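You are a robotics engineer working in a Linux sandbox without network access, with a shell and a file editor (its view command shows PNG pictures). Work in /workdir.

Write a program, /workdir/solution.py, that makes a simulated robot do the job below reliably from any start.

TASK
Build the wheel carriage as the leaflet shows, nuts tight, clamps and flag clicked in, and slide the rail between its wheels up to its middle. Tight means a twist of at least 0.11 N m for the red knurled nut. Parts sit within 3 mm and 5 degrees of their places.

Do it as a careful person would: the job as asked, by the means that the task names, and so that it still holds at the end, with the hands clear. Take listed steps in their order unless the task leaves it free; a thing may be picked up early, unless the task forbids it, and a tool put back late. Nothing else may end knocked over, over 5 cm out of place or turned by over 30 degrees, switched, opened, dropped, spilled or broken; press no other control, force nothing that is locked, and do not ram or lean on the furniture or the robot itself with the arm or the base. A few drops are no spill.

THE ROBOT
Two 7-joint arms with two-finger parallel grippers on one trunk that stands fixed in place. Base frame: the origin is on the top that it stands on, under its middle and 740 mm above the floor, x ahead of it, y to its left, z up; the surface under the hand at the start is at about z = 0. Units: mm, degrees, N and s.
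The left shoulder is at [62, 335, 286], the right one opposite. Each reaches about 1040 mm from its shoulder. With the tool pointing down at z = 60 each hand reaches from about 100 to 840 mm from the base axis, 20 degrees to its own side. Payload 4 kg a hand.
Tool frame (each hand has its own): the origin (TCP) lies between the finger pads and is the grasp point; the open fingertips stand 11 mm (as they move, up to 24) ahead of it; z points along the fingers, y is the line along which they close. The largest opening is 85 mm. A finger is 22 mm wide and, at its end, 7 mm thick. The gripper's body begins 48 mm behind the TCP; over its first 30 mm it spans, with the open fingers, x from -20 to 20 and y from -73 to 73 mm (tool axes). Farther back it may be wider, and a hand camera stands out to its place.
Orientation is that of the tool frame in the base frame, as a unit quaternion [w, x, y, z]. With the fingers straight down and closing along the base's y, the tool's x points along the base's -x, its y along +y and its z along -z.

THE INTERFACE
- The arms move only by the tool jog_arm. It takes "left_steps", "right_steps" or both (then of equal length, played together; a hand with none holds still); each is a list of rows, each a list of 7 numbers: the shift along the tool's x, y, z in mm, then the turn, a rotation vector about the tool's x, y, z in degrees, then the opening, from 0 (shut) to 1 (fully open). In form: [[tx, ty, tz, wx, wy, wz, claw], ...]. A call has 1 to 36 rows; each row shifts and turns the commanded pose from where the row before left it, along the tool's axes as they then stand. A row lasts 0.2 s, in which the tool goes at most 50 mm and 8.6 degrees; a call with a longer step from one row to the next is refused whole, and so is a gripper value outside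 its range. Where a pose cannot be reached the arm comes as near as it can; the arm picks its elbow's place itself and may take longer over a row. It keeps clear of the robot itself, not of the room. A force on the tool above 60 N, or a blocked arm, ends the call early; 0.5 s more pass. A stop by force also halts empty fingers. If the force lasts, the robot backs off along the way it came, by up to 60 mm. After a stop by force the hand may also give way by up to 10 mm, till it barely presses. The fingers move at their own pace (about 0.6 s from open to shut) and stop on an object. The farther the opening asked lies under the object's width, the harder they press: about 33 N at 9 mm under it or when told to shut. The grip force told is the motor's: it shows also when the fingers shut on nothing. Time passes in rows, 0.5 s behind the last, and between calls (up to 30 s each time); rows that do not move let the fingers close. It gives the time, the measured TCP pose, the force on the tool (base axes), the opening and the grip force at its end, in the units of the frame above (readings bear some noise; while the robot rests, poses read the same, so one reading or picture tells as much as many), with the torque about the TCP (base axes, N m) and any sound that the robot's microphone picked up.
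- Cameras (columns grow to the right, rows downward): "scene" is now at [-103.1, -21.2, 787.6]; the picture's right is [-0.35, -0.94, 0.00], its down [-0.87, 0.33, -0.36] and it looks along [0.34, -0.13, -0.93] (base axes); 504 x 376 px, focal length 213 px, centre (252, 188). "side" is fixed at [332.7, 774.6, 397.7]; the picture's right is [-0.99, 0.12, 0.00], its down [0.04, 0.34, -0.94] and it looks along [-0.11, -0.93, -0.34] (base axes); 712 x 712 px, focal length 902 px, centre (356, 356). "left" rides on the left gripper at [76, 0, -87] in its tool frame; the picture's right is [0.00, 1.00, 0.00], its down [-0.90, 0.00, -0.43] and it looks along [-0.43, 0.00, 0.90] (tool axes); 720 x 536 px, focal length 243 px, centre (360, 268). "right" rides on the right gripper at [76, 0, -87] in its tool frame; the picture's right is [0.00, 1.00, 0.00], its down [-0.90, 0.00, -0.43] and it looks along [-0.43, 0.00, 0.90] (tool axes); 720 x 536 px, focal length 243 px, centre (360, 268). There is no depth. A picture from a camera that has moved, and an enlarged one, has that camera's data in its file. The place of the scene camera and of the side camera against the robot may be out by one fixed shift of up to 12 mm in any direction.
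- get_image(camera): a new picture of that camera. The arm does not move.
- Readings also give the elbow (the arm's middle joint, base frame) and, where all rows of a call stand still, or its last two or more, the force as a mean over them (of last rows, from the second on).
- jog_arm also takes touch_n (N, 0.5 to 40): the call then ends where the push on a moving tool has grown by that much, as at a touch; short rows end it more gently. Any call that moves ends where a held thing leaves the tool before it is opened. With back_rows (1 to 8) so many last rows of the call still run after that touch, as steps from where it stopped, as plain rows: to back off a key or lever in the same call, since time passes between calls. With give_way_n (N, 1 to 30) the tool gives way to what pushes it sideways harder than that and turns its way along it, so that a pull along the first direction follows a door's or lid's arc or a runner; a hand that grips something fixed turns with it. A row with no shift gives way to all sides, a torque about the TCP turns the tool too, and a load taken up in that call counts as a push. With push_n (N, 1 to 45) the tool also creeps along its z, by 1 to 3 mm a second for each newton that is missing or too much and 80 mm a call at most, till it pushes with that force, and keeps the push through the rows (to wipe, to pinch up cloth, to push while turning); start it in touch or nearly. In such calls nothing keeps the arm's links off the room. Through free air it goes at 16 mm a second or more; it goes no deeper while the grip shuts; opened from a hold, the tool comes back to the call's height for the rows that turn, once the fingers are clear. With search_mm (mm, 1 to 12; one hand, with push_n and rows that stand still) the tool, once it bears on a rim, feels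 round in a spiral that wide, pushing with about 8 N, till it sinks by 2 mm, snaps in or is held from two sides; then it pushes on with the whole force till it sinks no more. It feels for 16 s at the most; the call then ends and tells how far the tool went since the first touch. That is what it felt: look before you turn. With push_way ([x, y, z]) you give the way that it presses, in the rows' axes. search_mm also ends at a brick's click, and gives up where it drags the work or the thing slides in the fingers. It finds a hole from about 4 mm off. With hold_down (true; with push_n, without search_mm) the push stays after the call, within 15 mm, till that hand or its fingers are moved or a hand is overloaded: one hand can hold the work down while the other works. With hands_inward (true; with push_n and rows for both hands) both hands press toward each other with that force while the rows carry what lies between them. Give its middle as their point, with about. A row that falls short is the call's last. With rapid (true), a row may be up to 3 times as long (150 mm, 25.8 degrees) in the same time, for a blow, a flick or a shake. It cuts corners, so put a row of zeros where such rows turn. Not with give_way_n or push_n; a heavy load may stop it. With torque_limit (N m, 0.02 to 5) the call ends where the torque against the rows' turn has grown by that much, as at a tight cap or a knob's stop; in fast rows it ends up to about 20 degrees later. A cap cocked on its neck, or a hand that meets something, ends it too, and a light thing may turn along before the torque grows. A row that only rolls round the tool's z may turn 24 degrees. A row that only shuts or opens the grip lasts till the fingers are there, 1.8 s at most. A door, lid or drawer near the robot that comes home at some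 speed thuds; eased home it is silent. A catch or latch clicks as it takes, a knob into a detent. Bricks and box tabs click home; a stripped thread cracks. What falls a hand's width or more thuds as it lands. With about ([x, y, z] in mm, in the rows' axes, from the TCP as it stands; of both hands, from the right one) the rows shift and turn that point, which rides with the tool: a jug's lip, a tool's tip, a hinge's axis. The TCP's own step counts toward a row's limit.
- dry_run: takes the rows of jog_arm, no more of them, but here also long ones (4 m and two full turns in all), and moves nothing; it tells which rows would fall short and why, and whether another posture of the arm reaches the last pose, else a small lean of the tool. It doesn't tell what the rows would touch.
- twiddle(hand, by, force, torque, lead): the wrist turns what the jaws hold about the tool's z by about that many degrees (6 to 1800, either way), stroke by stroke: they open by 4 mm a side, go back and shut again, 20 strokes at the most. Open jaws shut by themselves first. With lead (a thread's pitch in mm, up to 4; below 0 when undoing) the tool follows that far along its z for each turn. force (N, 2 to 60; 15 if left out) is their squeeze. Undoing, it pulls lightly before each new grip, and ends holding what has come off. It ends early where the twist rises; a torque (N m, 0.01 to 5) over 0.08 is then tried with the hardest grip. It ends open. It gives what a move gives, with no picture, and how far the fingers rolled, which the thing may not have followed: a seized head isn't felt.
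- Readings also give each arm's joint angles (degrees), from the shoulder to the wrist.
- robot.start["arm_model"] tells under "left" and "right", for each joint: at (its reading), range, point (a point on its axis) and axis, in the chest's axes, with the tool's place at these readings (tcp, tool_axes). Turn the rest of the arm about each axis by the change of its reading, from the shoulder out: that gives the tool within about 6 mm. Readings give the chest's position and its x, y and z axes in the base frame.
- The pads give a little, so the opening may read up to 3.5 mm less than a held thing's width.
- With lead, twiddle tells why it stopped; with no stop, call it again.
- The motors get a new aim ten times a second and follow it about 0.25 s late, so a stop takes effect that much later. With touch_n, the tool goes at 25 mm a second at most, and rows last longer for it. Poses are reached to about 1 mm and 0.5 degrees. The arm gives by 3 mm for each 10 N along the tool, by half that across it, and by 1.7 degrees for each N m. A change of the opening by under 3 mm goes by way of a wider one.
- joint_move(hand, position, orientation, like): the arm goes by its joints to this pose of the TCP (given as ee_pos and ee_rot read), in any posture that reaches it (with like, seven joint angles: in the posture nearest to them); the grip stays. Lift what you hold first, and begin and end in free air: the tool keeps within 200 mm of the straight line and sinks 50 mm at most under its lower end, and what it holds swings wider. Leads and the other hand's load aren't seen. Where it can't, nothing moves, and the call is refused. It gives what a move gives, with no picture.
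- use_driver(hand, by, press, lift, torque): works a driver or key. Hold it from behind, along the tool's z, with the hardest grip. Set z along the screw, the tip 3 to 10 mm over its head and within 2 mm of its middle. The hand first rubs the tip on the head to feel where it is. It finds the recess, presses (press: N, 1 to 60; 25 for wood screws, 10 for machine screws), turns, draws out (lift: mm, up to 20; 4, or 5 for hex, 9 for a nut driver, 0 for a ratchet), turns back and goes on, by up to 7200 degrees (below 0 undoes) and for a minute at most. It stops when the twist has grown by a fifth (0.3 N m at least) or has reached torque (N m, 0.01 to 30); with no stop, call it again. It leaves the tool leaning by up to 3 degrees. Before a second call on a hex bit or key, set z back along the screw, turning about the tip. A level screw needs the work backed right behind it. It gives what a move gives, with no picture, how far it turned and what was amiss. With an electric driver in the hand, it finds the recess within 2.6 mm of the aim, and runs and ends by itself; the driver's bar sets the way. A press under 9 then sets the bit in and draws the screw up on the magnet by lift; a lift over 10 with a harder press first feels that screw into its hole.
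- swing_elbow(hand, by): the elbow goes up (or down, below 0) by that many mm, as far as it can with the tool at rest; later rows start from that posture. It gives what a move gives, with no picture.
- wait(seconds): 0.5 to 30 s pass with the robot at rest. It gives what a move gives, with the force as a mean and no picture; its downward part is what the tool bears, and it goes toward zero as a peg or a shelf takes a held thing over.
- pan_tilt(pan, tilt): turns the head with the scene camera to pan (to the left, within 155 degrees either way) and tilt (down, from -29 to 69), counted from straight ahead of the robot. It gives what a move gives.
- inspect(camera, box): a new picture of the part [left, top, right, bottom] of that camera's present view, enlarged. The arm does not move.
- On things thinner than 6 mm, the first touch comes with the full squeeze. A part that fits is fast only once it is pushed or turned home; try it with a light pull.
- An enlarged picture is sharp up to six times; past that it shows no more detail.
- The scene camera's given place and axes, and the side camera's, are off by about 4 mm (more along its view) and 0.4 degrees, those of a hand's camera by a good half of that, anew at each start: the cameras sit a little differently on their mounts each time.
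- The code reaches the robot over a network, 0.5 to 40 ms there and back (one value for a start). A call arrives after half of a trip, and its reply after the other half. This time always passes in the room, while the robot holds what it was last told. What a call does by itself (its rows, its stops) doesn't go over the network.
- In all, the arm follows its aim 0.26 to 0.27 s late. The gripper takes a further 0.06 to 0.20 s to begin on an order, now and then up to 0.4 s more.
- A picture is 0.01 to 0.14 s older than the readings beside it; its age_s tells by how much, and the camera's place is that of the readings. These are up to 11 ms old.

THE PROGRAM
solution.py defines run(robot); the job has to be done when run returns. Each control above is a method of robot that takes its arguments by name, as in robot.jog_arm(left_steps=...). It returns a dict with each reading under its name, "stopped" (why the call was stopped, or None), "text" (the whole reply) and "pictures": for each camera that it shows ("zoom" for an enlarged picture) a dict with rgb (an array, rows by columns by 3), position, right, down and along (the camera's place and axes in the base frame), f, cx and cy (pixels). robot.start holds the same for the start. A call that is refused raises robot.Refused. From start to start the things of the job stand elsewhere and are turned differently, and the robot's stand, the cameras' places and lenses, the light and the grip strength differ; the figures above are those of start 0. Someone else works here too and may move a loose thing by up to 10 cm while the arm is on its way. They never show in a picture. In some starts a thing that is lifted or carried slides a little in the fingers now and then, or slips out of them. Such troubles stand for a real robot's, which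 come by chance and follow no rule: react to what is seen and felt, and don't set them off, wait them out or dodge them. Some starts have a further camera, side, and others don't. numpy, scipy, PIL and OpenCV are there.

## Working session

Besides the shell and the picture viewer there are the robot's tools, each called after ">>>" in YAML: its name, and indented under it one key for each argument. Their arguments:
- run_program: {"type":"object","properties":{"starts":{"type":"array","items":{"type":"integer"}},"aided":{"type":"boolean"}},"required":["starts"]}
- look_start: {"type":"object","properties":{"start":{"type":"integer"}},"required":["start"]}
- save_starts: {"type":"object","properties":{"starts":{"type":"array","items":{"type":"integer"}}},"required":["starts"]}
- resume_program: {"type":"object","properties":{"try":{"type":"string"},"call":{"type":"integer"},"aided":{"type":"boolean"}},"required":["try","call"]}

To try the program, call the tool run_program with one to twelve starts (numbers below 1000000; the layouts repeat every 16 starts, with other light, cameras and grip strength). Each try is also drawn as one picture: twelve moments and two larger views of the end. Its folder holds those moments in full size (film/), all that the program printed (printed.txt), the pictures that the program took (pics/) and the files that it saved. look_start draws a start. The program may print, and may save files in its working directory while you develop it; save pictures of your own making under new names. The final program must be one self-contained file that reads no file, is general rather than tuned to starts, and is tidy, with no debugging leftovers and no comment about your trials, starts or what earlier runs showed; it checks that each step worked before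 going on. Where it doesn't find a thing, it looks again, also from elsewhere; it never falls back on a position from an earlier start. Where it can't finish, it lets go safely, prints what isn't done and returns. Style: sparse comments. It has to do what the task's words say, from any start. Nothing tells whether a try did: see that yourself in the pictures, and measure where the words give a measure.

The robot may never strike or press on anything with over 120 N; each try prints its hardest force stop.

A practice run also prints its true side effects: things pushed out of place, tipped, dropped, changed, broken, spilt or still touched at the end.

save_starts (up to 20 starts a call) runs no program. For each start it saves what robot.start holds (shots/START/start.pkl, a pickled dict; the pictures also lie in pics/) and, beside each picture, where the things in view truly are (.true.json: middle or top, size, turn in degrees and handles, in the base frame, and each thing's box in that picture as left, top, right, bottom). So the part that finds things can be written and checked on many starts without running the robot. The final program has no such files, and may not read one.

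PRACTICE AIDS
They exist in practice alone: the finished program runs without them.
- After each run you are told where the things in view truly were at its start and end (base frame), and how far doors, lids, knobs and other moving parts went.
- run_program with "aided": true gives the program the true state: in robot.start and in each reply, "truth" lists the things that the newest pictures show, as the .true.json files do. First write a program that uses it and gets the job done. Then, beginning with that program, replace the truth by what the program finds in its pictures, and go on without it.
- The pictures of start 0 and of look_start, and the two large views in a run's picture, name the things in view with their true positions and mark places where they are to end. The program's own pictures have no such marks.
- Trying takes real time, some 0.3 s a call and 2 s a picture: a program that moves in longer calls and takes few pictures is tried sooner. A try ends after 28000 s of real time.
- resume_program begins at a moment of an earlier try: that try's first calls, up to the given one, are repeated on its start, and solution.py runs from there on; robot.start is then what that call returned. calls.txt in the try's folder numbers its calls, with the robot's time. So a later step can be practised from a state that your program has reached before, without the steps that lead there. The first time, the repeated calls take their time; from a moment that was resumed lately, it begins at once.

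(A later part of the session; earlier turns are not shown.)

View /workdir/v/a.png

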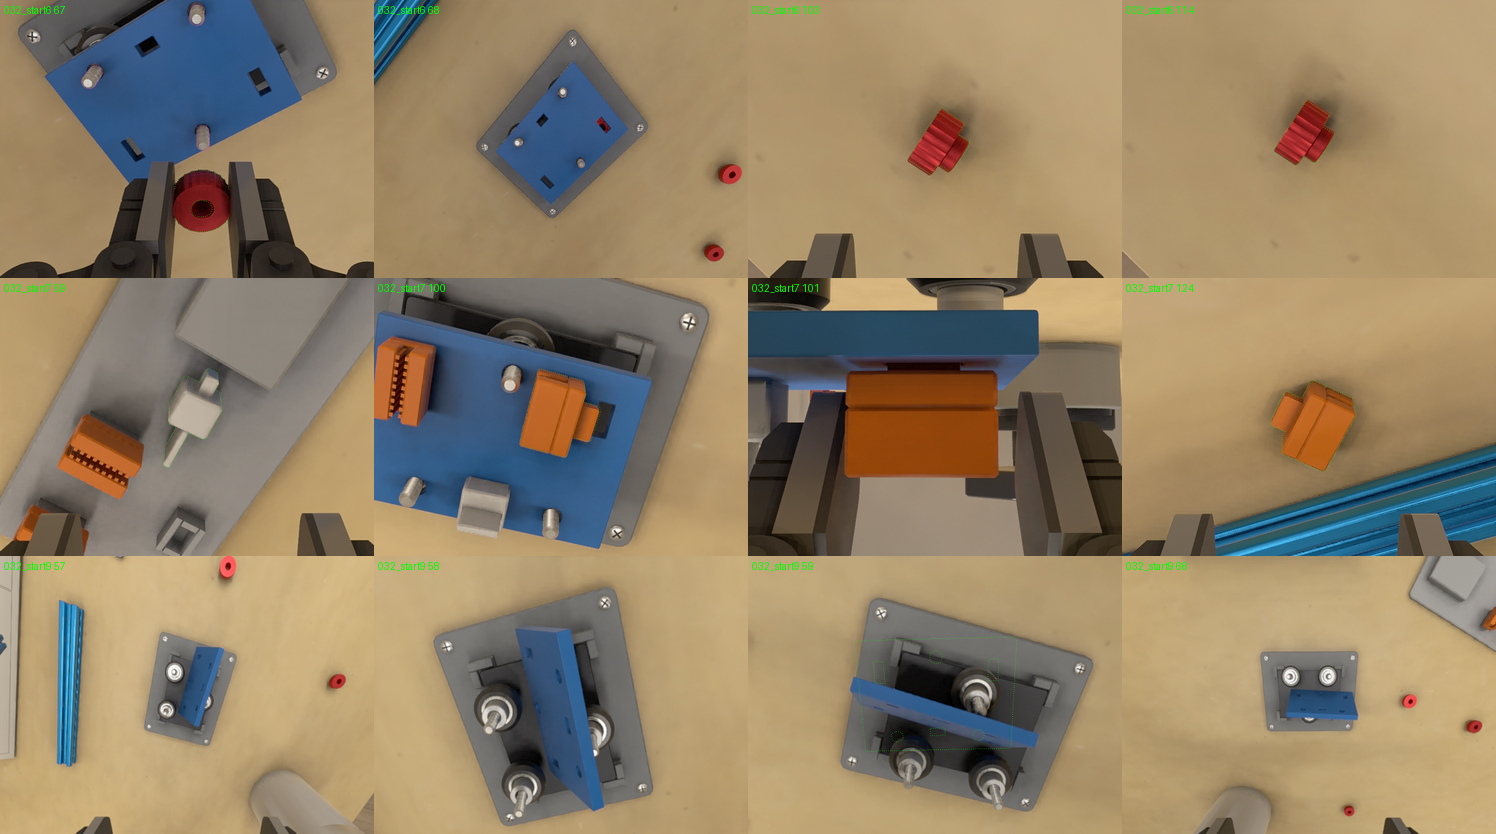

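```bash
cd /workdir && wc -l dev/p*.py && cat dev/p1* dev/p2*
```

```text
  336 dev/p1_core.py
  241 dev/p2_arm.py
   93 dev/p3_room.py
  250 dev/p4_things.py
  248 dev/p5_cell.py
  367 dev/p6_handling.py
  373 dev/p7_build.py
 1908 total
"""Builds the wheel carriage shown on the leaflet and slides the rail in.

Poses are 4x4 matrices in the base frame. Lengths are in mm, angles in degrees.
"""
import collections
import contextlib
import functools
import itertools

import cv2
import numpy as np
from scipy.ndimage import gaussian_filter1d, map_coordinates
from scipy.optimize import least_squares
from scipy.spatial.transform import Rotation


class Trouble(Exception):
    """A step went wrong; it may be tried again."""


# ---------------------------------------------------------------- geometry

UP = np.array([0.0, 0.0, 1.0])
inv = np.linalg.inv
norm = np.linalg.norm


def unit(v):
    return np.asarray(v, float) / max(norm(v), 1e-9)


def wrap(angle, period=360.0):
    return (angle + period / 2) % period - period / 2


def bearing(v):
    return np.degrees(np.arctan2(v[1], v[0]))


def heading(angle):
    return np.array([np.cos(np.radians(angle)), np.sin(np.radians(angle)), 0.0])


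def angle_between(a, b):
    return np.degrees(np.arccos(np.clip(unit(a) @ unit(b), -1, 1)))


def shift(x=0.0, y=0.0, z=0.0):
    T = np.eye(4)
    T[:3, 3] = x, y, z
    return T


def turn(x=0.0, y=0.0, z=0.0):
    T = np.eye(4)
    T[:3, :3] = cv2.Rodrigues(np.radians(np.array([x, y, z], float)))[0]
    return T


def rotvec(T):
    return np.degrees(Rotation.from_matrix(T[:3, :3]).as_rotvec())


def level(x, y, z, yaw):
    return shift(x, y, z) @ turn(z=yaw)


def moved(T, points):
    return np.asarray(points, float) @ T[:3, :3].T + T[:3, 3]


def at(T, position):
    T = T.copy()
    T[:3, 3] = position
    return T


def raised(T, by):
    return shift(z=by) @ T


def swing_to(a, b):
    """The least turn that takes direction a to direction b."""
    axis = np.cross(a, b)
    if norm(axis) < 1e-6:
        axis = np.cross(a, [0.6, 0.8, 0.0])
    return turn(*unit(axis) * angle_between(a, b))


def downward(position, yaw, lean=0.0):
    """Tool pointing down, its camera towards yaw; a lean above 0 tips the wrist to the camera's side."""
    return level(*position, yaw) @ turn(y=lean) @ turn(x=180)


def disc(radius, z, corners=32, centre=(0, 0), phase=0.0):
    a = np.radians(phase) + np.arange(corners) * 2 * np.pi / corners
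    return np.stack([centre[0] + radius * np.cos(a), centre[1] + radius * np.sin(a), np.full(corners, float(z))], 1)


def oblong(length, width, z, radius=0.0, centre=(0, 0)):
    points = []
    for k, (sx, sy) in enumerate([(1, 1), (-1, 1), (-1, -1), (1, -1)]):
        middle = np.array([centre[0] + sx * (length / 2 - radius), centre[1] + sy * (width / 2 - radius), z])
        points += [middle + radius * heading(90 * k + a) for a in np.linspace(0, 90, 4 if radius else 1)]
    return np.array(points)


def block(length, width, low, high, radius=0.0, centre=(0, 0)):
    return np.vstack([oblong(length, width, z, radius, centre) for z in (low, high)])


def brick(length, width, low, high, chamfer):
    return np.vstack([block(length, width, low + chamfer, high - chamfer, chamfer), block(length - 2 * chamfer, width - 2 * chamfer, low, high)])


def lathe(*profile, **options):
    return np.vstack([disc(radius, z, **options) for radius, z in profile])


# ---------------------------------------------------------------- pictures

MOUNT = shift(75.7, 0, -87.2) @ turn(y=-25.5) @ turn(z=90)
HAND_PICTURE, HAND_FOCUS = np.array([720, 536]), 243.4


class View:
    """A picture and its camera; error is how the camera really sits on its mount."""

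    def __init__(self, picture, error=None):
        self.rgb, self.f = picture["rgb"], picture["f"]
        self.centre = np.array([picture["cx"], picture["cy"]], float)
        u, _, vt = np.linalg.svd(np.stack([picture[k] for k in ("right", "down", "along")], 1))
        self.told = shift(*picture["position"])
        self.told[:3, :3] = u @ vt
        self.tool = self.told @ inv(MOUNT)
        self.covers, self.maps, self.bench, self.erased = [], {}, None, False
        self.correct(np.zeros(6) if error is None else error)

    def correct(self, error):
        self.camera = self.told @ shift(*error[:3]) @ turn(*error[3:])
        self.eye = self.camera[:3, 3]

    def project(self, points):
        p = (np.asarray(points, float) - self.eye) @ self.camera[:3, :3]
        return self.centre + self.f * p[..., :2] / np.maximum(p[..., 2:], 1.0)

    def onto(self, pixels, z):
        """Where the rays through these pixels meet the level z."""
        xy = (np.asarray(pixels, float) - self.centre) / self.f
        ray = np.concatenate([xy, np.ones_like(xy[..., :1])], -1) @ self.camera[:3, :3].T
        return self.eye + ray * (z - self.eye[2]) / np.minimum(ray[..., 2:], -1e-3)

    def pixels_per_mm(self, point):
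        return self.f / max((point - self.eye) @ self.camera[:3, 2], 1.0)

    def inside(self, pixels, margin=0):
        size = np.array(self.rgb.shape[1::-1])
        return np.all((pixels > margin) & (pixels < size - margin), -1)

    def cue(self, name):
        """A map that is high on things of the named look."""
        if name not in self.maps:
            r, g, b = np.moveaxis(self.rgb.astype(np.float32) + 6, 2, 0)
            total = r + g + b
            self.maps[name] = {
                "grey": lambda: np.log(b / r),
                "light": lambda: np.log(total),
                "dark": lambda: -np.log(total),
                "blue": lambda: 2 * (b - r) / total,
                "red": lambda: 2 * (r - g) / total,
                "brass": lambda: np.log(g / b),
            }[name]()
        return self.maps[name]

    def hidden(self, covers=()):
        """The pixels that the fingers or these bodies take up."""
        image = np.zeros(self.rgb.shape[:2], np.uint8)
        for cover in [*self.covers, *covers]:
            if ((cover - self.eye) @ self.camera[:3, 2]).max() > 0:
                paint(image, self.project(cover))
        return cv2.dilate(image, np.ones((5, 5))) > 0

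    def likeness(self, kind):
        """From 0 to 1, how much each pixel looks like a kind of part."""
        if "tint" not in self.maps:
            self.maps["tint"] = np.moveaxis(tints(cv2.GaussianBlur(self.rgb, (0, 0), 0.9)) - self.bench, 2, 0)
        if kind not in self.maps:
            self.maps[kind] = np.float32(kind.looks(*self.maps["tint"]) * ~self.hidden())
        return self.maps[kind]

    def erase(self, layers, dark):
        """Lets known bodies pass for bare bench. Layers go from the bottom up, as (body, whether it is plain).

        What stands out from a plain body stays. A dark part does so only by its light middle, round which some more is kept.
        """
        tint, shown = tints(cv2.GaussianBlur(self.rgb, (0, 0), 0.9)), ~self.hidden()
        owner, keep = np.full(shown.shape, -1), np.zeros(shown.shape, np.uint8)
        scale, light = self.pixels_per_mm(layers[0][0].mean(0)), tint[..., 2]
        for k, (body, _) in enumerate(layers):
            owner[cv2.dilate(paint(np.zeros_like(keep), self.project(body)), blob(scale)) > 0] = k
        for k, (_, plain) in enumerate(layers):
            if plain and (own := shown & (owner == k)).any():
                usual, high = np.percentile(tint[own], [50, 80], axis=0)
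                keep[own] = ((light > high[2] + 0.22) | (norm((tint - usual)[..., :2], axis=-1) > 0.25))[own]
        keep = cv2.morphologyEx(cv2.morphologyEx(keep, cv2.MORPH_CLOSE, blob(3.5 * scale)), cv2.MORPH_OPEN, blob(1.5 * scale))
        if dark and (owner == 0).any():
            usual = np.median(light[owner == 0])
            keep |= (cv2.dilate(keep, blob(4 * scale)) | (owner == 0)) & (light < usual - 0.35)
        self.maps["tint"] = np.moveaxis(tint - self.bench, 2, 0) * ((keep > 0) | (owner < 0))
        self.erased = True

    def flat(self, frame, half, step):
        """Redness, yellowness and lightness on a grid in a frame's level, and where the picture shows it."""
        u, v = np.meshgrid(*(np.arange(-round(h / step), round(h / step) + 1) * step for h in half))
        pixels = self.project(moved(frame, np.stack([u, v, 0 * u], -1))).astype(np.float32) - 0.5
        rgb = cv2.GaussianBlur(self.rgb, (0, 0), max(0.4 * step * self.pixels_per_mm(frame[:3, 3]), 0.5))
        shown = cv2.remap(np.uint8(~self.hidden()), pixels, None, cv2.INTER_NEAREST) > 0
        return tints(cv2.remap(rgb, pixels, None, cv2.INTER_LINEAR)), shown


def paint(image, pixels):
    """Fills the convex hull of the pixels with ones."""
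    return cv2.fillConvexPoly(image, np.int32(16 * np.clip(pixels[hull(pixels)] - 0.5, -2e4, 2e4)), 1, shift=4)


def blob(radius):
    return cv2.getStructuringElement(cv2.MORPH_ELLIPSE, (2 * int(radius + 0.5) + 1,) * 2)


def tints(rgb):
    r, g, b = np.moveaxis(np.log(rgb.astype(np.float32) + 6), -1, 0)
    return np.stack([r - g, g - b, (r + g + b) / 3], -1)


def bench_tint(tint):
    """The tint of the bare bench among these."""
    tint = tint.reshape(-1, 3)
    wood = (abs(tint[:, 0] - 0.25) < 0.25) & (abs(tint[:, 1] - 0.62) < 0.3) & (tint[:, 2] > 3.8)
    return np.median(tint[wood] if wood.any() else tint, 0)


def sample(image, pixels):
    return map_coordinates(image, [pixels[..., 1] - 0.5, pixels[..., 0] - 0.5], order=1, mode="nearest")


def hull(pixels):
    return cv2.convexHull(pixels.astype(np.float32), returnPoints=False).ravel()


def depth_inside(polygon, pixels):
    """How far pixels lie inside a convex polygon."""
    edge = np.roll(polygon, -1, 0) - polygon
    inward = np.stack([-edge[:, 1], edge[:, 0]], 1) / np.maximum(norm(edge, axis=1), 1e-9)[:, None]
    return np.min(pixels @ inward.T - np.sum(polygon * inward, 1), -1)


def outline(view, T, solids, covers=(), spacing=4.0):
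    """Points (in the thing's frame) and picture normals along the visible outline of convex solids."""
    seen = [view.project(moved(T, s)) for s in solids]
    corners = [hull(p) for p in seen]
    polygons = [p[c] for p, c in zip(seen, corners)]
    fronts = [p[hull(p)] for p in (view.project(c) for c in [*covers, *view.covers])]
    points, normals = [], []
    for k, (solid, a) in enumerate(zip(solids, corners)):
        b = np.roll(a, -1)
        edge = seen[k][b] - seen[k][a]
        length = np.maximum(norm(edge, axis=1), 1e-9)
        along = np.r_[0, np.cumsum(length)]
        s = np.arange(spacing / 2, along[-1], max(spacing, along[-1] / 400))
        i = np.searchsorted(along, s) - 1
        t = ((s - along[i]) / length[i])[:, None]
        pixels = seen[k][a[i]] + t * edge[i]
        keep = view.inside(pixels, 3)
        for polygon in polygons[:k] + polygons[k + 1:]:
            keep &= depth_inside(polygon, pixels) < -0.5
        for polygon in fronts:
            keep &= depth_inside(polygon, pixels) < -4
        depth = np.maximum((moved(T, solid) - view.eye) @ view.camera[:3, 2:3], 1.0)
        t = t * depth[a[i]] / (t * depth[a[i]] + (1 - t) * depth[b[i]])
        points.append((solid[a[i]] * (1 - t) + solid[b[i]] * t)[keep])
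        normals.append((edge[i, ::-1] * [1, -1] / length[i, None])[keep])
    return np.vstack(points), np.vstack(normals)


def find_edges(view, cue, pixels, normals, reach):
    """The strongest fall of the cue near each pixel, along its normal. Without a cue any change counts."""
    s = np.arange(-reach - 2, reach + 2.01, 0.5)
    across = normals[:, ::-1] * [1, -1]
    where = pixels[:, None, None] + s[:, None, None] * normals[:, None, None] + np.arange(-2, 3)[:, None] * across[:, None, None]

    def fall(name):
        return -2 * gaussian_filter1d(sample(view.cue(name), where).mean(2), 1.8, axis=1, order=1)

    slope = fall(cue) if cue else np.hypot(fall("light"), fall("grey"))
    k = np.argmax((slope * np.exp(-0.5 * (s / reach) ** 2))[:, 4:-4], 1) + 4
    before, peak, after = (slope[np.arange(len(k)), k + d] for d in (-1, 0, 1))
    offset = np.clip(0.5 * (before - after) / np.minimum(before - 2 * peak + after, -1e-9), -1, 1)
    return pixels + normals * (s[k] + offset / 2)[:, None], peak


def fit_edges(views, shape, pose_of, x, reaches, prior=None, covers=(), adjust=None):
    """Refines x so that the shape, a list of (solids, cue) at pose_of(x), lies on the pictures' edges.

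    Gives x and the share of the outline that lies on an edge. Reaches are in mm.
    """
    x = np.array(x, float)
    share = 0.0
    for reach in reaches:
        if adjust:
            adjust(x)
        T, matches, total = pose_of(x), [], 0
        for view in views:
            scale = view.pixels_per_mm(T[:3, 3])
            for solids, cue in shape:
                points, normals = outline(view, T, solids, covers)
                total += len(points)
                if len(points):
                    found, strength = find_edges(view, cue, view.project(moved(T, points)), normals, max(reach * scale, 2.0))
                    keep = strength > 0.012
                    matches.append((view, points[keep], normals[keep], found[keep], scale))
        if sum(len(m[1]) for m in matches) < 12:
            return x, 0.0

        def misses(v):
            if adjust:
                adjust(v)
            pose = pose_of(v)
            return np.concatenate([np.sum((view.project(moved(pose, p)) - found) * n, 1) / scale
                                   for view, p, n, found, scale in matches])

        for _ in range(3):
            weight = 1 / np.sqrt(1 + (misses(x) / max(0.1, reach / 4)) ** 2)
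            x = least_squares(lambda v: np.r_[misses(v) * weight, prior(v) if prior else []], x, max_nfev=4).x
        share = np.sum(abs(misses(x)) < 0.3) / total
    return x, share


# ---------------------------------------------------------------- arms

UPPER_ARM, FOREARM, WRIST = 420.8, 314.4, 309.5
FULL_OPENING = 85.0


def tip_length(opening):
    """How far the fingertips stand ahead of the TCP."""
    return np.interp(opening, [0, 18, 24, 40, 58, 68, 85], [24.3, 24.3, 23.9, 22.6, 19.5, 17.1, 11.0])


def hand_boxes(opening):
    """One half of the hand: x, y and z ranges in the tool frame, and the berth that each box is given."""
    w, t = opening / 2, tip_length(opening)
    return [((-11, 11), (w, w + 7), (t - 38, t), 0),
            ((-8, 8), (w + 7, w + 13), (t - 38, t - 6), 0),
            ((-14, 14), (w, w + 24), (t - 49, t - 38), 2),
            ((-19, 19), (max(w - 10, 0), min(w + 36, 70)), (-48, t - 49), 2),
            ((-20, 20), (0, min(w + 46, 72)), (-90, -48), 3),
            ((-36, 36), (0, 36), (-140, -90), 4),
            ((-53, -28), (0, 18), (-120, -80), 4),
            ((38, 102), (0, 16), (-125, -83), 4),
            ((0, 92), (0, 42), (-205, -155), 6),
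            ((-40, 40), (0, 40), (-350, -140), 10)]


@functools.lru_cache(None)
def hand_shape(opening):
    """Points on the hand's surface in the tool frame, with their berths as a fourth column."""
    points = []
    for *ranges, berth in hand_boxes(opening):
        grid = np.array(list(itertools.product(*(np.linspace(a, b, int((b - a) / (5 + 4 * berth)) + 2) for a, b in ranges))))
        outer = np.isclose(grid[:, :, None], ranges).any((1, 2)) & (grid[:, 1] > 0)
        points.append(np.c_[grid[outer], np.full(outer.sum(), berth)])
    half = np.vstack(points)
    return np.vstack([half, half * [1, -1, 1, 1]])


def swing_and_yaw(T):
    swing = swing_to(-UP, T[:3, 2])
    return rotvec(swing), bearing(swing[:3, :3].T @ T[:3, 0])


class Arm:
    def __init__(self, robot, side):
        self.robot, self.side = robot, side
        self.sign = 1 if side == "left" else -1
        self.model = {key: np.array(value) for key, value in robot.start["arm_model"][side].items()}
        self.chest = shift(*robot.start["chest position"])
        self.shoulder = moved(self.chest, [*self.model["point"][0, :2], self.model["point"][1, 2]])
        self.camera_error, self.bias, self.pictures = np.zeros(6), np.zeros(3), 0
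        self.bench = self.carriage = None
        self.parked = self.snapped = False
        self.opening, self.rest = FULL_OPENING, self.shoulder
        self.note(robot.start)
        self.lose_aim()

    def note(self, reply):
        self.reply = reply
        self.snapped |= "snap" in reply["text"]
        w, x, y, z = reply[self.side + "_ee_rot"]
        self.pose = shift(*reply[self.side + "_ee_pos"] + self.bias) @ turn(*np.degrees(Rotation.from_quat([x, y, z, w]).as_rotvec()))
        self.width = reply[self.side + "_grip_width"]
        self.joints = np.array(reply[self.side + "_joint angles"])
        return reply

    def lose_aim(self):
        """The commanded pose is known only from the readings; doubt is its variance in x, y, z and turn."""
        self.aim, self.doubt = self.pose, np.full(4, 4.0)

    def reach(self, T):
        return T[:3, 3] - WRIST * T[:3, 2] - self.shoulder

    def posture(self, T):
        """Joint angles with the elbow up, and how far (mm or degrees) they keep from their limits."""
        reach = self.reach(T)
        distance, azimuth = norm(reach), bearing(reach)
        elbow = np.arccos(np.clip((distance ** 2 - UPPER_ARM ** 2 - FOREARM ** 2) / (2 * UPPER_ARM * FOREARM), -1, 1))
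        lift = np.degrees(np.arctan2(norm(reach[:2]), reach[2]) - np.arctan2(FOREARM * np.sin(elbow), UPPER_ARM + FOREARM * np.cos(elbow)))
        W = (turn(z=azimuth) @ turn(y=lift + np.degrees(elbow))).T @ T @ turn(z=180)
        j5, j6, j7 = bearing(W[:2, 2]), angle_between(W[:3, 2], UP), bearing([-W[2, 0], W[2, 1]])
        if abs(j5) > 120:
            j5, j6, j7 = wrap(j5 + 180), -j6, wrap(j7 + 180)
        joints = np.array([-self.sign * azimuth, lift, 0.0, np.degrees(elbow), self.sign * j5, j6, self.sign * j7])
        return joints, min(distance - 246, 725 - distance, norm(reach[:2]) - 125, 165 - abs(azimuth), 113 - abs(j6), 165 - abs(j7))

    def chain(self, joints):
        """A point on each joint's axis, the axes, and the tool's pose."""
        T, points, axes = self.chest, [], []
        for point, axis, angle in zip(self.model["point"], self.model["axis"], joints - self.model["at"]):
            points.append(moved(T, point))
            axes.append(T[:3, :3] @ axis)
            step = turn(*axis * angle)
            T = T @ at(step, point - step[:3, :3] @ point)
        tool = shift(*self.model["tcp"])
        tool[:3, :3] = self.model["tool_axes"].T
        return np.array(points), np.array(axes), T @ tool

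    def track(self, joints, goal):
        """The joint angles after a row to goal; the arm gets there with the least motion of its joints."""
        for _ in range(2):
            points, axes, T = self.chain(joints)
            jacobian = np.vstack([np.cross(axes, T[:3, 3] - points).T / 1000, axes.T])
            miss = np.r_[np.degrees(goal[:3, 3] - T[:3, 3]) / 1000, rotvec(goal @ inv(T))]
            joints = joints + jacobian.T @ np.linalg.solve(jacobian @ jacobian.T + 1e-5 * np.eye(6), miss)
        return joints

    def leeway(self, joints):
        low, high = self.model["range"].T
        return np.minimum(joints - low, high - joints).min()

    def links(self, joints):
        """The upper arm and the forearm as points with berths."""
        points = self.chain(joints)[0]
        line = np.vstack([np.linspace(points[1], points[3], 5)[1:], np.linspace(points[3], points[5], 4)[1:]])
        return np.c_[line, np.full(len(line), 55)]

    def swing_elbow(self):
        self.note(self.robot.swing_elbow(hand=self.side, by=200))

    def within_reach(self, T):
        """The pose, shifted on its level till the wrist is neither too near the shoulder nor too far."""
        reach = self.reach(T)
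        near, far = (np.sqrt(max(d ** 2 - reach[2] ** 2, 0)) for d in (250, 722))
        radius = norm(reach[:2])
        return shift(*heading(bearing(reach)) * (np.clip(radius, max(near, 150), max(far, 150)) - radius)) @ T

    def rows(self, poses):
        rows, last = [], self.aim
        for T in poses:
            step = inv(last) @ T
            rows.append([float(v) for v in (*step[:3, 3], *rotvec(step), np.clip(self.opening / FULL_OPENING, 0, 1))])
            last = T
        return {self.side + "_steps": rows}

    def can_follow(self, poses):
        some = poses[::-(len(poses) // 36 + 1)][::-1]
        return "would fall short" not in self.robot.dry_run(**self.rows(some))["text"]

    def follow(self, poses, still=0, **options):
        """Plays one row a pose, then some still rows. Gives the reason of a stop, or None."""
        poses = list(poses) or [self.aim]
        poses += [poses[-1]] * still
        for k in range(0, len(poses), 36):
            part, start = poses[k:k + 36], self.aim
            self.note(self.robot.jog_arm(**self.rows(part), **options))
            stopped = self.reply["stopped"] or ("out of reach" if "out of reach" in self.reply["text"] else None)
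            self.aim = part[-1]
            if stopped and "row's line" in stopped:
                way = unit(part[-1][:3, 3] - start[:3, 3])
                self.aim = at(self.aim, start[:3, 3] + way * (way @ (self.pose[:3, 3] - start[:3, 3])))
                self.doubt[:3] += way ** 2
            elif stopped or set(options) - {"touch_n"}:
                self.lose_aim()
            if stopped:
                return stopped
        return None

    def steps(self, start, goal, pace=40.0, turning=7.5):
        rotation = rotvec(inv(start) @ goal)
        way = goal[:3, 3] - start[:3, 3]
        n = int(np.ceil(max(norm(way) / pace, norm(rotation) / turning, 1)))
        return [at(start @ turn(*rotation * k / n), start[:3, 3] + way * k / n) for k in range(1, n + 1)]

    def line(self, goal, pace=30.0, still=0, **options):
        return self.follow(self.steps(self.aim, goal, pace), still, **options)

    def settle(self, noise=0.3):
        """In free air: lets the reading, which has this variance, correct what is believed of the commanded pose."""
        off = np.r_[self.pose[:3, 3] - self.aim[:3, 3], 0]
        twist = rotvec(inv(self.aim) @ self.pose)
        off[3] = 2 * norm(twist)
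        self.doubt += 0.03 + 0.5 * (off ** 2 > 12 * noise)
        gain = self.doubt / (self.doubt + noise)
        self.doubt *= 1 - gain
        self.aim = at(self.aim @ turn(*twist * gain[3]), self.aim[:3, 3] + (off * gain)[:3])

    def grip(self, opening, still=1):
        self.opening = opening
        self.follow([self.aim], still)
        return self.width

    def unwind(self):
        """Rolls the hand back from near the end of its last joint."""
        _, axes, T = self.chain(self.joints)
        roll = (np.clip(self.joints[6], -120, 120) - self.joints[6]) * np.sign(axes[6] @ T[:3, 2])
        self.line(self.aim @ turn(z=roll), still=2)
        self.settle()

    def jump(self, T):
        """Goes by the joints to a pose, with the elbow up."""
        x, y, z, w = Rotation.from_matrix(T[:3, :3]).as_quat()
        try:
            self.note(self.robot.joint_move(hand=self.side, position=(T[:3, 3] - self.bias).tolist(),
                                            orientation=[w, x, y, z], like=self.posture(T)[0].tolist()))
        except self.robot.Refused:
            return False
        self.lose_aim()
        if not self.reply["stopped"]:
            self.aim, self.doubt = T, np.full(4, 0.2)
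        return not self.reply["stopped"]

    def sweep(self, start, goal, pace=36.0):
        """Poses from start to goal that keep the wrist within reach and the last joint off its stop."""
        (swing_a, yaw_a), (swing_b, yaw_b) = swing_and_yaw(start), swing_and_yaw(goal)
        azimuth_a, azimuth_b = bearing(self.reach(start)), bearing(self.reach(goal))
        turning = wrap(yaw_b - azimuth_b) - wrap(yaw_a - azimuth_a) + wrap(azimuth_b - azimuth_a)
        way = goal[:3, 3] - start[:3, 3]
        n = int(np.ceil(max(norm(way) / pace, (abs(turning) + norm(swing_b - swing_a)) / 7.5, 1)))
        poses = [start]
        for t in np.arange(1, n + 1) / n:
            T = turn(*(swing_a + (swing_b - swing_a) * t)) @ downward([0, 0, 0], yaw_a + turning * t)
            T = at(T, start[:3, 3] + way * t)
            poses += self.steps(poses[-1], self.within_reach(T) if t < 1 else T, 48, 8.4)
        return poses[1:]

    def picture(self, box=None):
        if box is None:
            view = View(self.robot.get_image(camera=self.side)["pictures"][self.side], self.camera_error)
        else:
            view = View(self.robot.inspect(camera=self.side, box=[int(v) for v in box])["pictures"]["zoom"], self.camera_error)
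        for *ranges, _ in hand_boxes(max(self.width, 0))[:5]:
            view.covers += [moved(view.tool, np.array(list(itertools.product(*ranges))) * [1, s, 1]) for s in (1, -1)]
        view.bench = self.bench
        self.agree_with(view)
        return view

    def agree_with(self, view):
        """The readings are off from the camera's place by a small fixed shift, which is averaged out of them."""
        self.pictures += 1
        step = np.clip(view.tool[:3, 3] - self.pose[:3, 3], -1.5, 1.5) / min(self.pictures, 8)
        self.bias, self.pose, self.aim = self.bias + step, shift(*step) @ self.pose, shift(*step) @ self.aim

    def look(self, point, span):
        """A picture that is enlarged round a point till it is about span mm high."""
        p = moved(inv(self.pose @ MOUNT @ shift(*self.camera_error[:3])), point)
        scale = HAND_FOCUS / p[2]
        size = HAND_PICTURE / np.clip(HAND_PICTURE[1] / (span * scale), 1.2, 6)
        corner = np.clip(HAND_PICTURE / 2 + p[:2] * scale - size / 2, 0, HAND_PICTURE - size)
        return self.picture([*corner, *(corner + size)])
```

```bash
cd /workdir && cat dev/p3* dev/p4*
```

```text
# ---------------------------------------------------------------- the room

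BOLTS = np.array([[0, -20.9], [22, 20.9], [-22, 20.9]])
BOLT_TIP = 64.0
JIG_BASE = block(123.4, 99.3, 1.8, 5.2, 4)
JIG_SCREWS = [lathe((3.3, 5), (2.5, 7), centre=(u, v)) for u in (55.5, -55.5) for v in (43.3, -43.3)]
FAR = 40.0


class Solid:
    """A prism with round corners; its pose is that of the middle of its foot."""

    def __init__(self, pose, length, width, height, radius=0.0, berth=0.0):
        self.inverse, self.height, self.radius, self.berth = inv(pose), height, radius, berth
        self.core = np.array([length, width]) / 2 - radius
        self.corners = moved(pose, block(length, width, 0, height, radius))
        self.low, self.high = self.corners.min(0) - FAR - berth, self.corners.max(0) + FAR + berth

    def gap(self, points, steep=1.0):
        p = moved(self.inverse, points)
        q = abs(p[..., :2]) - self.core
        side = norm(np.maximum(q, 0), axis=-1) + np.minimum(q.max(-1), 0) - self.radius
        return np.maximum(side, steep * (abs(p[..., 2] - self.height / 2) - self.height / 2)) - self.berth


def post(pose, radius, height, berth=0.0):
    return Solid(pose, 2 * radius, 2 * radius, height, radius, berth)


def gaps(solids, poses, shape, steep=1.0):
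    """How far a shape stays from the solids and the bench at each pose. Gaps in height count steep times."""
    poses = np.array(poses)
    points = shape[:, :3] @ poses[:, :3, :3].transpose(0, 2, 1) + poses[:, None, :3, 3]
    gap = points[..., 2] * steep
    low, high = (points - shape[:, 3:]).min(1), (points + shape[:, 3:]).max(1)
    for solid in solids:
        near = np.all((high > solid.low) & (low < solid.high), 1)
        if near.any():
            gap[near] = np.minimum(gap[near], solid.gap(points[near], steep))
    return np.minimum((gap - shape[:, 3]).min(1), FAR)


def trunk(arms):
    """The robot's mast and the columns of its arms."""
    return [post(shift(), 52, 42, 3), post(shift(), 42, 87, 4), Solid(shift(-25, 0, 86), 192, 52, 22, 0, 5),
            post(shift(-10, 0, 106) @ turn(y=-14.7), 18, 330, 15), post(shift(-100, 0, 400), 40, 450, 15),
            *(post(shift(*arm.shoulder[:2]), 52, 350, 12) for arm in arms)]


def stencil(length, width, yaw, step, size):
    return paint(np.zeros((size, size), np.float32), moved(turn(z=yaw), oblong(length, width, 0))[:, :2] / step + size / 2)


def find_jig(view, around, half, step):
    """The jig is a grey oblong with bare bench round it. Its y axis points away from the robot."""
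    tint, shown = view.flat(shift(*around, 5), half, step)
    bench = bench_tint(tint[shown])
    grey = np.float32(shown & (tint[..., 1] < 0.5 * bench[1]) & (tint[..., 0] < bench[0]) & (tint[..., 2] < bench[2] - 0.1))
    wood = np.float32(~shown | (tint[..., 1] > 0.65 * bench[1]) & (tint[..., 2] > bench[2] - 0.7))
    size, best = int(120 / step) * 2 + 1, (0.0, None)
    for yaw in np.arange(-180, 0, step):
        inner = stencil(120, 96, yaw, step, size)
        ring = stencil(160, 136, yaw, step, size) - stencil(126, 102, yaw, step, size)
        score = cv2.filter2D(grey, -1, inner / inner.sum()) * cv2.filter2D(wood, -1, ring / ring.sum())
        _, top, _, cell = cv2.minMaxLoc(score)
        if top > best[0]:
            best = top, level(*(around + (np.array(cell) - np.array(score.shape[::-1]) // 2) * step), 0, yaw)
    return best[1] if best[0] > 0.7 else None


def bench_edge(view, jig, distance, half, length):
    """The middle of a straight edge beyond the jig where the bench gives way to something pale."""
    step, best = 2.0, (0.0, None)
    for yaw in np.arange(-12, 12.1, 0.75):
        frame = jig @ level(0, distance, 0, yaw)
        tint, shown = view.flat(frame, half, step)
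        limit = 0.65 * bench_tint(tint[shown])[1]
        pale, wood = np.float32(shown & (tint[..., 1] < limit) & (tint[..., 0] > -0.05)), np.float32(tint[..., 1] >= limit)
        edge = (np.roll(pale, -1, 0) + np.roll(pale, -5, 0)) * (np.roll(wood, 1, 0) + np.roll(wood, 4, 0)) / 4
        edge[:6] = edge[-6:] = 0
        _, top, _, cell = cv2.minMaxLoc(cv2.blur(edge, (int(length / step), 1), borderType=cv2.BORDER_CONSTANT))
        if top > best[0]:
            best = top, frame @ shift(*(np.array(cell) - np.array(edge.shape[::-1]) // 2) * step)
    return best[1] if best[0] * length > 150 else None


def find_furniture(view, jig):
    """The leaflet on its stand and the wall behind it."""
    foot, wall = bench_edge(view, jig, 230, (440, 90), 420), bench_edge(view, jig, 430, (800, 100), 1600)
    if foot is None or wall is None:
        return None
    return [Solid(foot @ turn(x=-31) @ shift(y=100), 440, 200, 325, 0, 4), Solid(wall @ shift(y=100), 4000, 200, 1500, 0, 10)]

# ---------------------------------------------------------------- the parts

Grip = collections.namedtuple("Grip", "direction width length low high lowest price along", defaults=[0.0, 0.0])


def ramp(x, low, high):
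    return np.clip((x - low) / (high - low), 0, 1)


class Kind:
    """A kind of part, in a frame at the middle of its underside.

    solids: convex bodies; cue: what shows their outline; marks: outlines on its faces, as (normal, outlines, cue).
    looks: from a pixel's tint against the bench's to its likeness. period: after what turn it is the same; 0 if round.
    grips: pairs of faces that the pads may take, with the lowest place of the fingertips.
    tumbles: the other ways in which it can lie.
    """

    def __init__(self, name, count, solids, cue, looks, period, grips, marks=(), tumbles=()):
        self.name, self.count, self.solids, self.cue, self.looks, self.period = name, count, solids, cue, looks, period
        self.grips, self.marks = grips, list(marks)
        corners = np.vstack(solids)
        self.size = np.ptp(corners, axis=0)
        self.middle = self.size[2] / 2 * UP
        self.radius = norm(corners[:, :2], axis=1).max()
        self.ring, self.large, self.grey = period <= 60, self.radius > 30, cue in (None, "grey", "dark")
        self.skin = np.unique(np.round(np.vstack([corners * [t, 1, 1] for t in (1, 0.7, 0.35, 0)]) / 2), axis=0) * 2
        self.rests = [(self.resting(shift()), period)] + [(self.resting(T), 360) for T in tumbles]

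    def bottom(self, pose):
        return moved(pose, np.vstack(self.solids))[:, 2].min()

    def resting(self, T):
        T = T @ shift(*-self.middle)
        return raised(T, -self.bottom(T))

    def copies(self, pose):
        """The poses that look the same."""
        return [pose @ turn(z=angle) for angle in range(0, 360, self.period or 15)]


def pale(r, y, light):
    return ramp(-y, 0.08, 0.2) * (abs(r) < 0.35)


def ivory(r, y, light):
    """Lighter or warmer than the grey tray."""
    return ramp(y + 0.25 * np.maximum(light + 0.15, 0), -0.35, -0.3) * ramp(-y, 0.09, 0.15) * ramp(light, -0.9, -0.5) * (abs(r) < 0.3)


def blue(r, y, light):
    return ramp(-r, 0.3, 0.45) * ramp(-y, 0.5, 0.6)


def on_both_ends(radius, height, cue):
    return [(UP, [disc(radius, height)], cue), (-UP, [disc(radius, 0)], cue)]


SIDE, END, HEAD = turn(y=90), turn(x=90), turn(x=180)
FLAG_SLOT, CLAMP_SLOTS = (0, 18.56), [(29, -14), (-29, -14)]
SLOTS = [oblong(7.9, 4.2, 6, centre=FLAG_SLOT), *(oblong(5.1, 11.1, 6, centre=c) for c in CLAMP_SLOTS)]
GROOVE = np.array([[-1.6, 10, 11], [1.6, 10, 11], [1.6, 10, 19], [-1.6, 10, 19]])

SPACER = Kind("round spacer", 5, [lathe((5.5, 0), (5.8, 0.3), (5.8, 9.7), (5.5, 10))], "grey", pale, 0,
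              [Grip(0, 11.7, 4, 0, 10, 1.2)], on_both_ends(3.2, 10, "dark"), [SIDE])
HEX = Kind("hex spacer", 1, [lathe((6.9, 0), (6.9, 9.7), (6.5, 10), corners=6, phase=30)], "brass",
           lambda r, y, light: ramp(y - r, 0.1, 0.2) * (r < 0.3), 60,
           [Grip(90, 12, 7, 0, 10, 1.2), Grip(0, 13.6, 3, 0, 10, 1.2, 8)], on_both_ends(3.2, 10, "dark"), [SIDE])
WHEEL = Kind("guide wheel", 3, [lathe((9.7, 0), (12, 2.3), (12, 7.7), (9.7, 10))], "dark",
             lambda r, y, light: np.maximum(ramp(-light, 0.5, 0.8) * (abs(r) < 0.35), pale(r, y, light)), 0,
             [Grip(0, 24, 4, 2, 8, 1.2)], on_both_ends(8, 10, "light"), [SIDE])
NUT = Kind("red knurled nut", 3, [lathe((8.65, 4.5), (8.65, 12)), lathe((5, 0), (5, 4.5))], "red",
           lambda r, y, light: ramp(r, 0.3, 0.5) * (y < -0.1), 0,
           [Grip(0, 18, 4, 4, 12, 2.5)], on_both_ends(3.1, 12, "dark"), [SIDE, HEAD, turn(y=51)])
CLAMP = Kind("belt clamp", 2, [brick(13, 20, 6, 19.8, 0.6), brick(4.2, 10, 0, 7, 0.4)], "red",
             lambda r, y, light: ramp(r, 0.25, 0.4) * (y > -0.05), 180,
             [Grip(a, width, length, 6, 20, lowest) for a, width, length in ((0, 20, 13), (90, 13, 20)) for lowest in (9, 13.5)],
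             [(UP, [oblong(3.6, 18, 20)], "dark"), *((heading(a), [moved(turn(z=a - 90), GROOVE)], "dark") for a in (90, -90))],
             [SIDE, END, HEAD])
FLAG = Kind("sensor flag", 1, [brick(14, 12, 6, 16.8, 0.7), brick(11.9, 2, 16, 29.8, 0.5), brick(6.7, 3.5, 0, 7, 0.4)], None, ivory, 180,
            [Grip(0, 12, 14, 6, 17, 8.5), Grip(90, 14, 12, 6, 17, 8.5)], tumbles=[SIDE, END])
PLATE = Kind("top plate", 1, [block(80, 58, 0, 6, 1)], "blue", blue, 360,
             [Grip(a, 58, 18, 0, 6, lowest, 2 * (lowest > 0) + abs(along) / 8, along)
              for a in (0, 180) for lowest in (-5, 1) for along in (0, -20, 20)],
             [(UP, [*(disc(3.14, 6, centre=b) for b in BOLTS), *SLOTS], "dark")])
RAIL = Kind("slotted rail", 1, [np.vstack([block(200, 18, 0, 20), block(200, 19.6, 1, 19)])], "blue", blue, 180, [Grip(0, 20, 18, 0, 20, 2, along=-62)])
KINDS = [RAIL, PLATE, WHEEL, NUT, CLAMP, HEX, SPACER, FLAG]
SURE = 1.25


class Thing:
    """A loose part. While it is held, hold is the tool's pose in its frame."""

    def __init__(self, kind, pose, score=0.0):
        self.kind, self.pose, self.score, self.hold, self.examined = kind, pose, score, None, False

    @property
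    def middle(self):
        return moved(self.pose, self.kind.middle)

    @property
    def tilt(self):
        return angle_between(self.pose[:3, 2], UP)

    def meets(self, other):
        return norm((self.middle - other.middle)[:2]) < (40 if self.kind is other.kind and self.kind.large else 11)

    @property
    def bodies(self):
        return [moved(self.pose, solid) for solid in self.kind.solids]

    @property
    def solid(self):
        size = self.kind.size
        return Solid(self.pose, *size, radius=min(size[:2]) / 2 * self.kind.ring, berth=0.5)


def match(view, kind, near, floors, reach):
    """Scores the ways in which a part could rest within reach of a point. Gives unlike (score, pose), the best first."""
    extent = norm(kind.size)
    per_mm = min(45 / extent + 0.5, view.pixels_per_mm(near))
    shrink = per_mm / view.pixels_per_mm(near)
    half, slack, rim = int(0.8 * extent * per_mm) + 6, int(reach * per_mm) + 1, 2 * int(1.5 * per_mm + 0.5) + 1
    corner = view.project(near) * shrink - half - slack
    window = cv2.warpAffine(cv2.GaussianBlur(view.likeness(kind), (0, 0), 0.4 / shrink),
                            np.c_[shrink * np.eye(2), (shrink - 1) / 2 - corner], (2 * (half + slack),) * 2)
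    if kind.ring:
        window = cv2.morphologyEx(window, cv2.MORPH_CLOSE, blob(4 * per_mm - 0.5))
    found = []
    for floor, (number, (rest, period)) in itertools.product(floors, enumerate(kind.rests)):
        height = floor + moved(rest, kind.middle)[2]
        start = view.onto(view.project(near), height)
        for yaw in np.arange(0, period or 1, min(12, 400 / extent)):
            T = level(*start[:2], floor, yaw) @ rest
            inner = np.zeros((2 * half,) * 2, np.float32)
            for solid in kind.solids:
                paint(inner, view.project(moved(T, solid)) * shrink - corner - slack)
            ring = cv2.dilate(inner, np.ones((rim, rim))) - inner
            _, score, _, cell = cv2.minMaxLoc(cv2.matchTemplate(window, inner / inner.sum() - 0.7 * ring / ring.sum(), cv2.TM_CCORR))
            there = view.onto(view.project(start) + (np.array(cell) - slack) / shrink, height)
            found.append((score + 0.08 * (number == 0), shift(*there - start) @ T, (number, floor), yaw, period or 1))
    best = []
    for one in sorted(found, key=lambda one: -one[0]):
        alike = [other for other in best if other[2] == one[2]]
        if len(alike) < 2 and all(abs(wrap(one[3] - other[3], one[4])) > 40 for other in alike):
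            best.append(one)
    return [one[:2] for one in best if one[0] > best[0][0] - 0.2]


def spot(view, kinds, covers, floors, least=0.55):
    """The parts that a picture shows whole. floors(kind, point) gives the levels on which one may rest."""
    hidden, found = view.hidden(covers), []
    hidden[[0, -1]] = hidden[:, [0, -1]] = True
    for kind in kinds:
        mask = np.uint8(view.likeness(kind) > 0.5)
        mask = cv2.morphologyEx(mask, cv2.MORPH_OPEN, np.ones((3, 3) if kind is not FLAG else (5, 5)))
        mask = cv2.morphologyEx(mask, cv2.MORPH_CLOSE, np.ones((7, 7)))
        for contour in cv2.findContours(mask, cv2.RETR_EXTERNAL, cv2.CHAIN_APPROX_NONE)[0]:
            rim = contour[:, 0]
            near = np.r_[cv2.minAreaRect(np.float32(view.onto(rim + 0.5, kind.middle[2])[:, :2]))[0], kind.middle[2]]
            area = cv2.contourArea(contour) / view.pixels_per_mm(near) ** 2 / np.prod(np.sort(kind.size)[1:])
            if 0.2 < area < 3 and hidden[rim[:, 1], rim[:, 0]].mean() < 0.03 and norm(near - view.eye) < 600:
                ways = match(view, kind, near, floors(kind, near), 6)
                score, pose = max(ways, key=lambda way: way[0] + 0.2 * (kind.ring and way[1][2, 2] > 0.9))
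                if score > least + 0.15 * kind.large:
                    found.append(Thing(kind, pose, score))
    return found


def refine(views, kind, pose, doubt, axes=None, reaches=(2.5, 1.2, 0.5), covers=()):
    """Fits a part's pose to the pictures. doubt: how far it may be out along and about the given axes."""
    frame = at(shift() if axes is None else axes, moved(pose, kind.middle))
    free, rest = np.flatnonzero(doubt), inv(frame) @ pose

    def pose_of(x):
        step = np.zeros(6)
        step[free] = x
        return frame @ shift(*step[:3]) @ turn(*step[3:]) @ rest

    shape = [(kind.solids, None if kind.grey and views[0].erased else kind.cue)] + facing(views, kind, pose)
    x, share = fit_edges(views, shape, pose_of, np.zeros(len(free)), reaches, lambda x: 0.4 * x / np.array(doubt)[free], covers)
    return share, pose_of(x)


def refit(view, kind, pose, offsets, doubt, axes):
    """The best of the fits that begin at these offsets along the given axes."""
    fits = [refine([view], kind, shift(*axes[:3, :3] @ offset) @ pose, doubt, axes) for offset in offsets]
    return max(fits, key=lambda fit: fit[0] - 0.01 * norm(fit[1][:3, 3] - pose[:3, 3]))


def facing(views, kind, pose):
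    """The marks that all the cameras see."""
    return [(outlines, cue) for normal, outlines, cue in kind.marks
            if all(angle_between(view.eye - pose[:3, 3], pose[:3, :3] @ normal) < 55 for view in views)]


def in_and_round(view, image, pose, solids):
    """The means of a map of the picture inside some bodies and just outside them."""
    inner, shown = np.zeros(image.shape, np.uint8), ~view.hidden()
    for solid in solids:
        paint(inner, view.project(moved(pose, solid)))
    rim = 2 * int(1.5 * view.pixels_per_mm(pose[:3, 3]) + 0.5) + 1
    outer = cv2.dilate(inner, np.ones((rim, rim))) > inner
    return [image[part & shown].sum() / max((part & shown).sum(), 30) for part in (inner > 0, outer)]


def presence(view, kind, pose):
    """From 0 to 1, how well the picture shows the part at this pose."""
    inside, outside = in_and_round(view, view.likeness(kind), pose, kind.solids)
    return inside - 0.7 * outside


def marked(view, kind, pose):
    """How clearly the part's marks stand out."""
    return max((np.clip(np.subtract(*in_and_round(view, view.cue(cue), pose, outlines)), 0, 0.3)
                for outlines, cue in facing([view], kind, pose)), default=0.0)


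def locate(views, kind, near, floors):
    """A part near a point, or None. With several views it may lie askew and at any height.

    A grey part on the jig is dim to see; it is fitted from more starts and should rest where it is borne.
    """
    def fit(start, lifting, tilting):
        spins = kind.period or abs(start[2, 2]) < 0.5
        if tilting and kind.large:
            share, pose = refine(views, kind, start, [6, 6, 10, 12 * (kind is PLATE), 12, 10], start, (8, 6, 4, 2, 1, 0.5))
        else:
            doubt = [3, 3, 4 * lifting, 3 * tilting, 3 * tilting, 10 * bool(spins)]
            share, pose = refine(views, kind, start, doubt, reaches=(3 + kind.radius / 30, 2, 1, 0.5))
        score = np.mean([presence(view, kind, pose) + marked(view, kind, pose) for view in views])
        score += 0.05 * pose[2, 2] - 0.05 * np.clip(min(levels) - 1.5 - kind.bottom(pose), 0, 3)
        if dim:
            off = min(abs(kind.bottom(pose) - z) for z in floors(kind, moved(pose, kind.middle), 1.5))
            score += 0.3 * share - 0.15 * lifting - 0.08 * min(off, 4)
        return Thing(kind, pose, score + 0.5 * share)

    several, dim, levels = len(views) > 1, kind.grey and views[0].erased, floors(kind, near)
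    starts = [start for view in views for score, start in match(view, kind, near, levels, 12) if score > 0.4 - 0.1 * dim]
    fits = [(fit(start, several, several), start) for start in starts]
    if dim and several:
        fits += [(fit(shift(*aside) @ start, False, False), start) for start in starts for aside in (np.zeros(3), *disc(3, 0, 4))]
    thing, start = max(fits, key=lambda one: one[0].score, default=(None, None))
    if thing is None or thing.score < (0.95 if kind.ring and not dim else 0.7):
        return None
    if several and not dim and angle_between(thing.pose[2, :3], start[2, :3]) < (2 if kind.large else 5):
        thing = fit(shift(*thing.middle) @ swing_to(thing.pose[:3, :3] @ start[2, :3], UP) @ shift(*-thing.middle) @ thing.pose, True, False)
    thing.pose = raised(thing.pose, max(min(levels) - kind.bottom(thing.pose), 0))
    return thing
```

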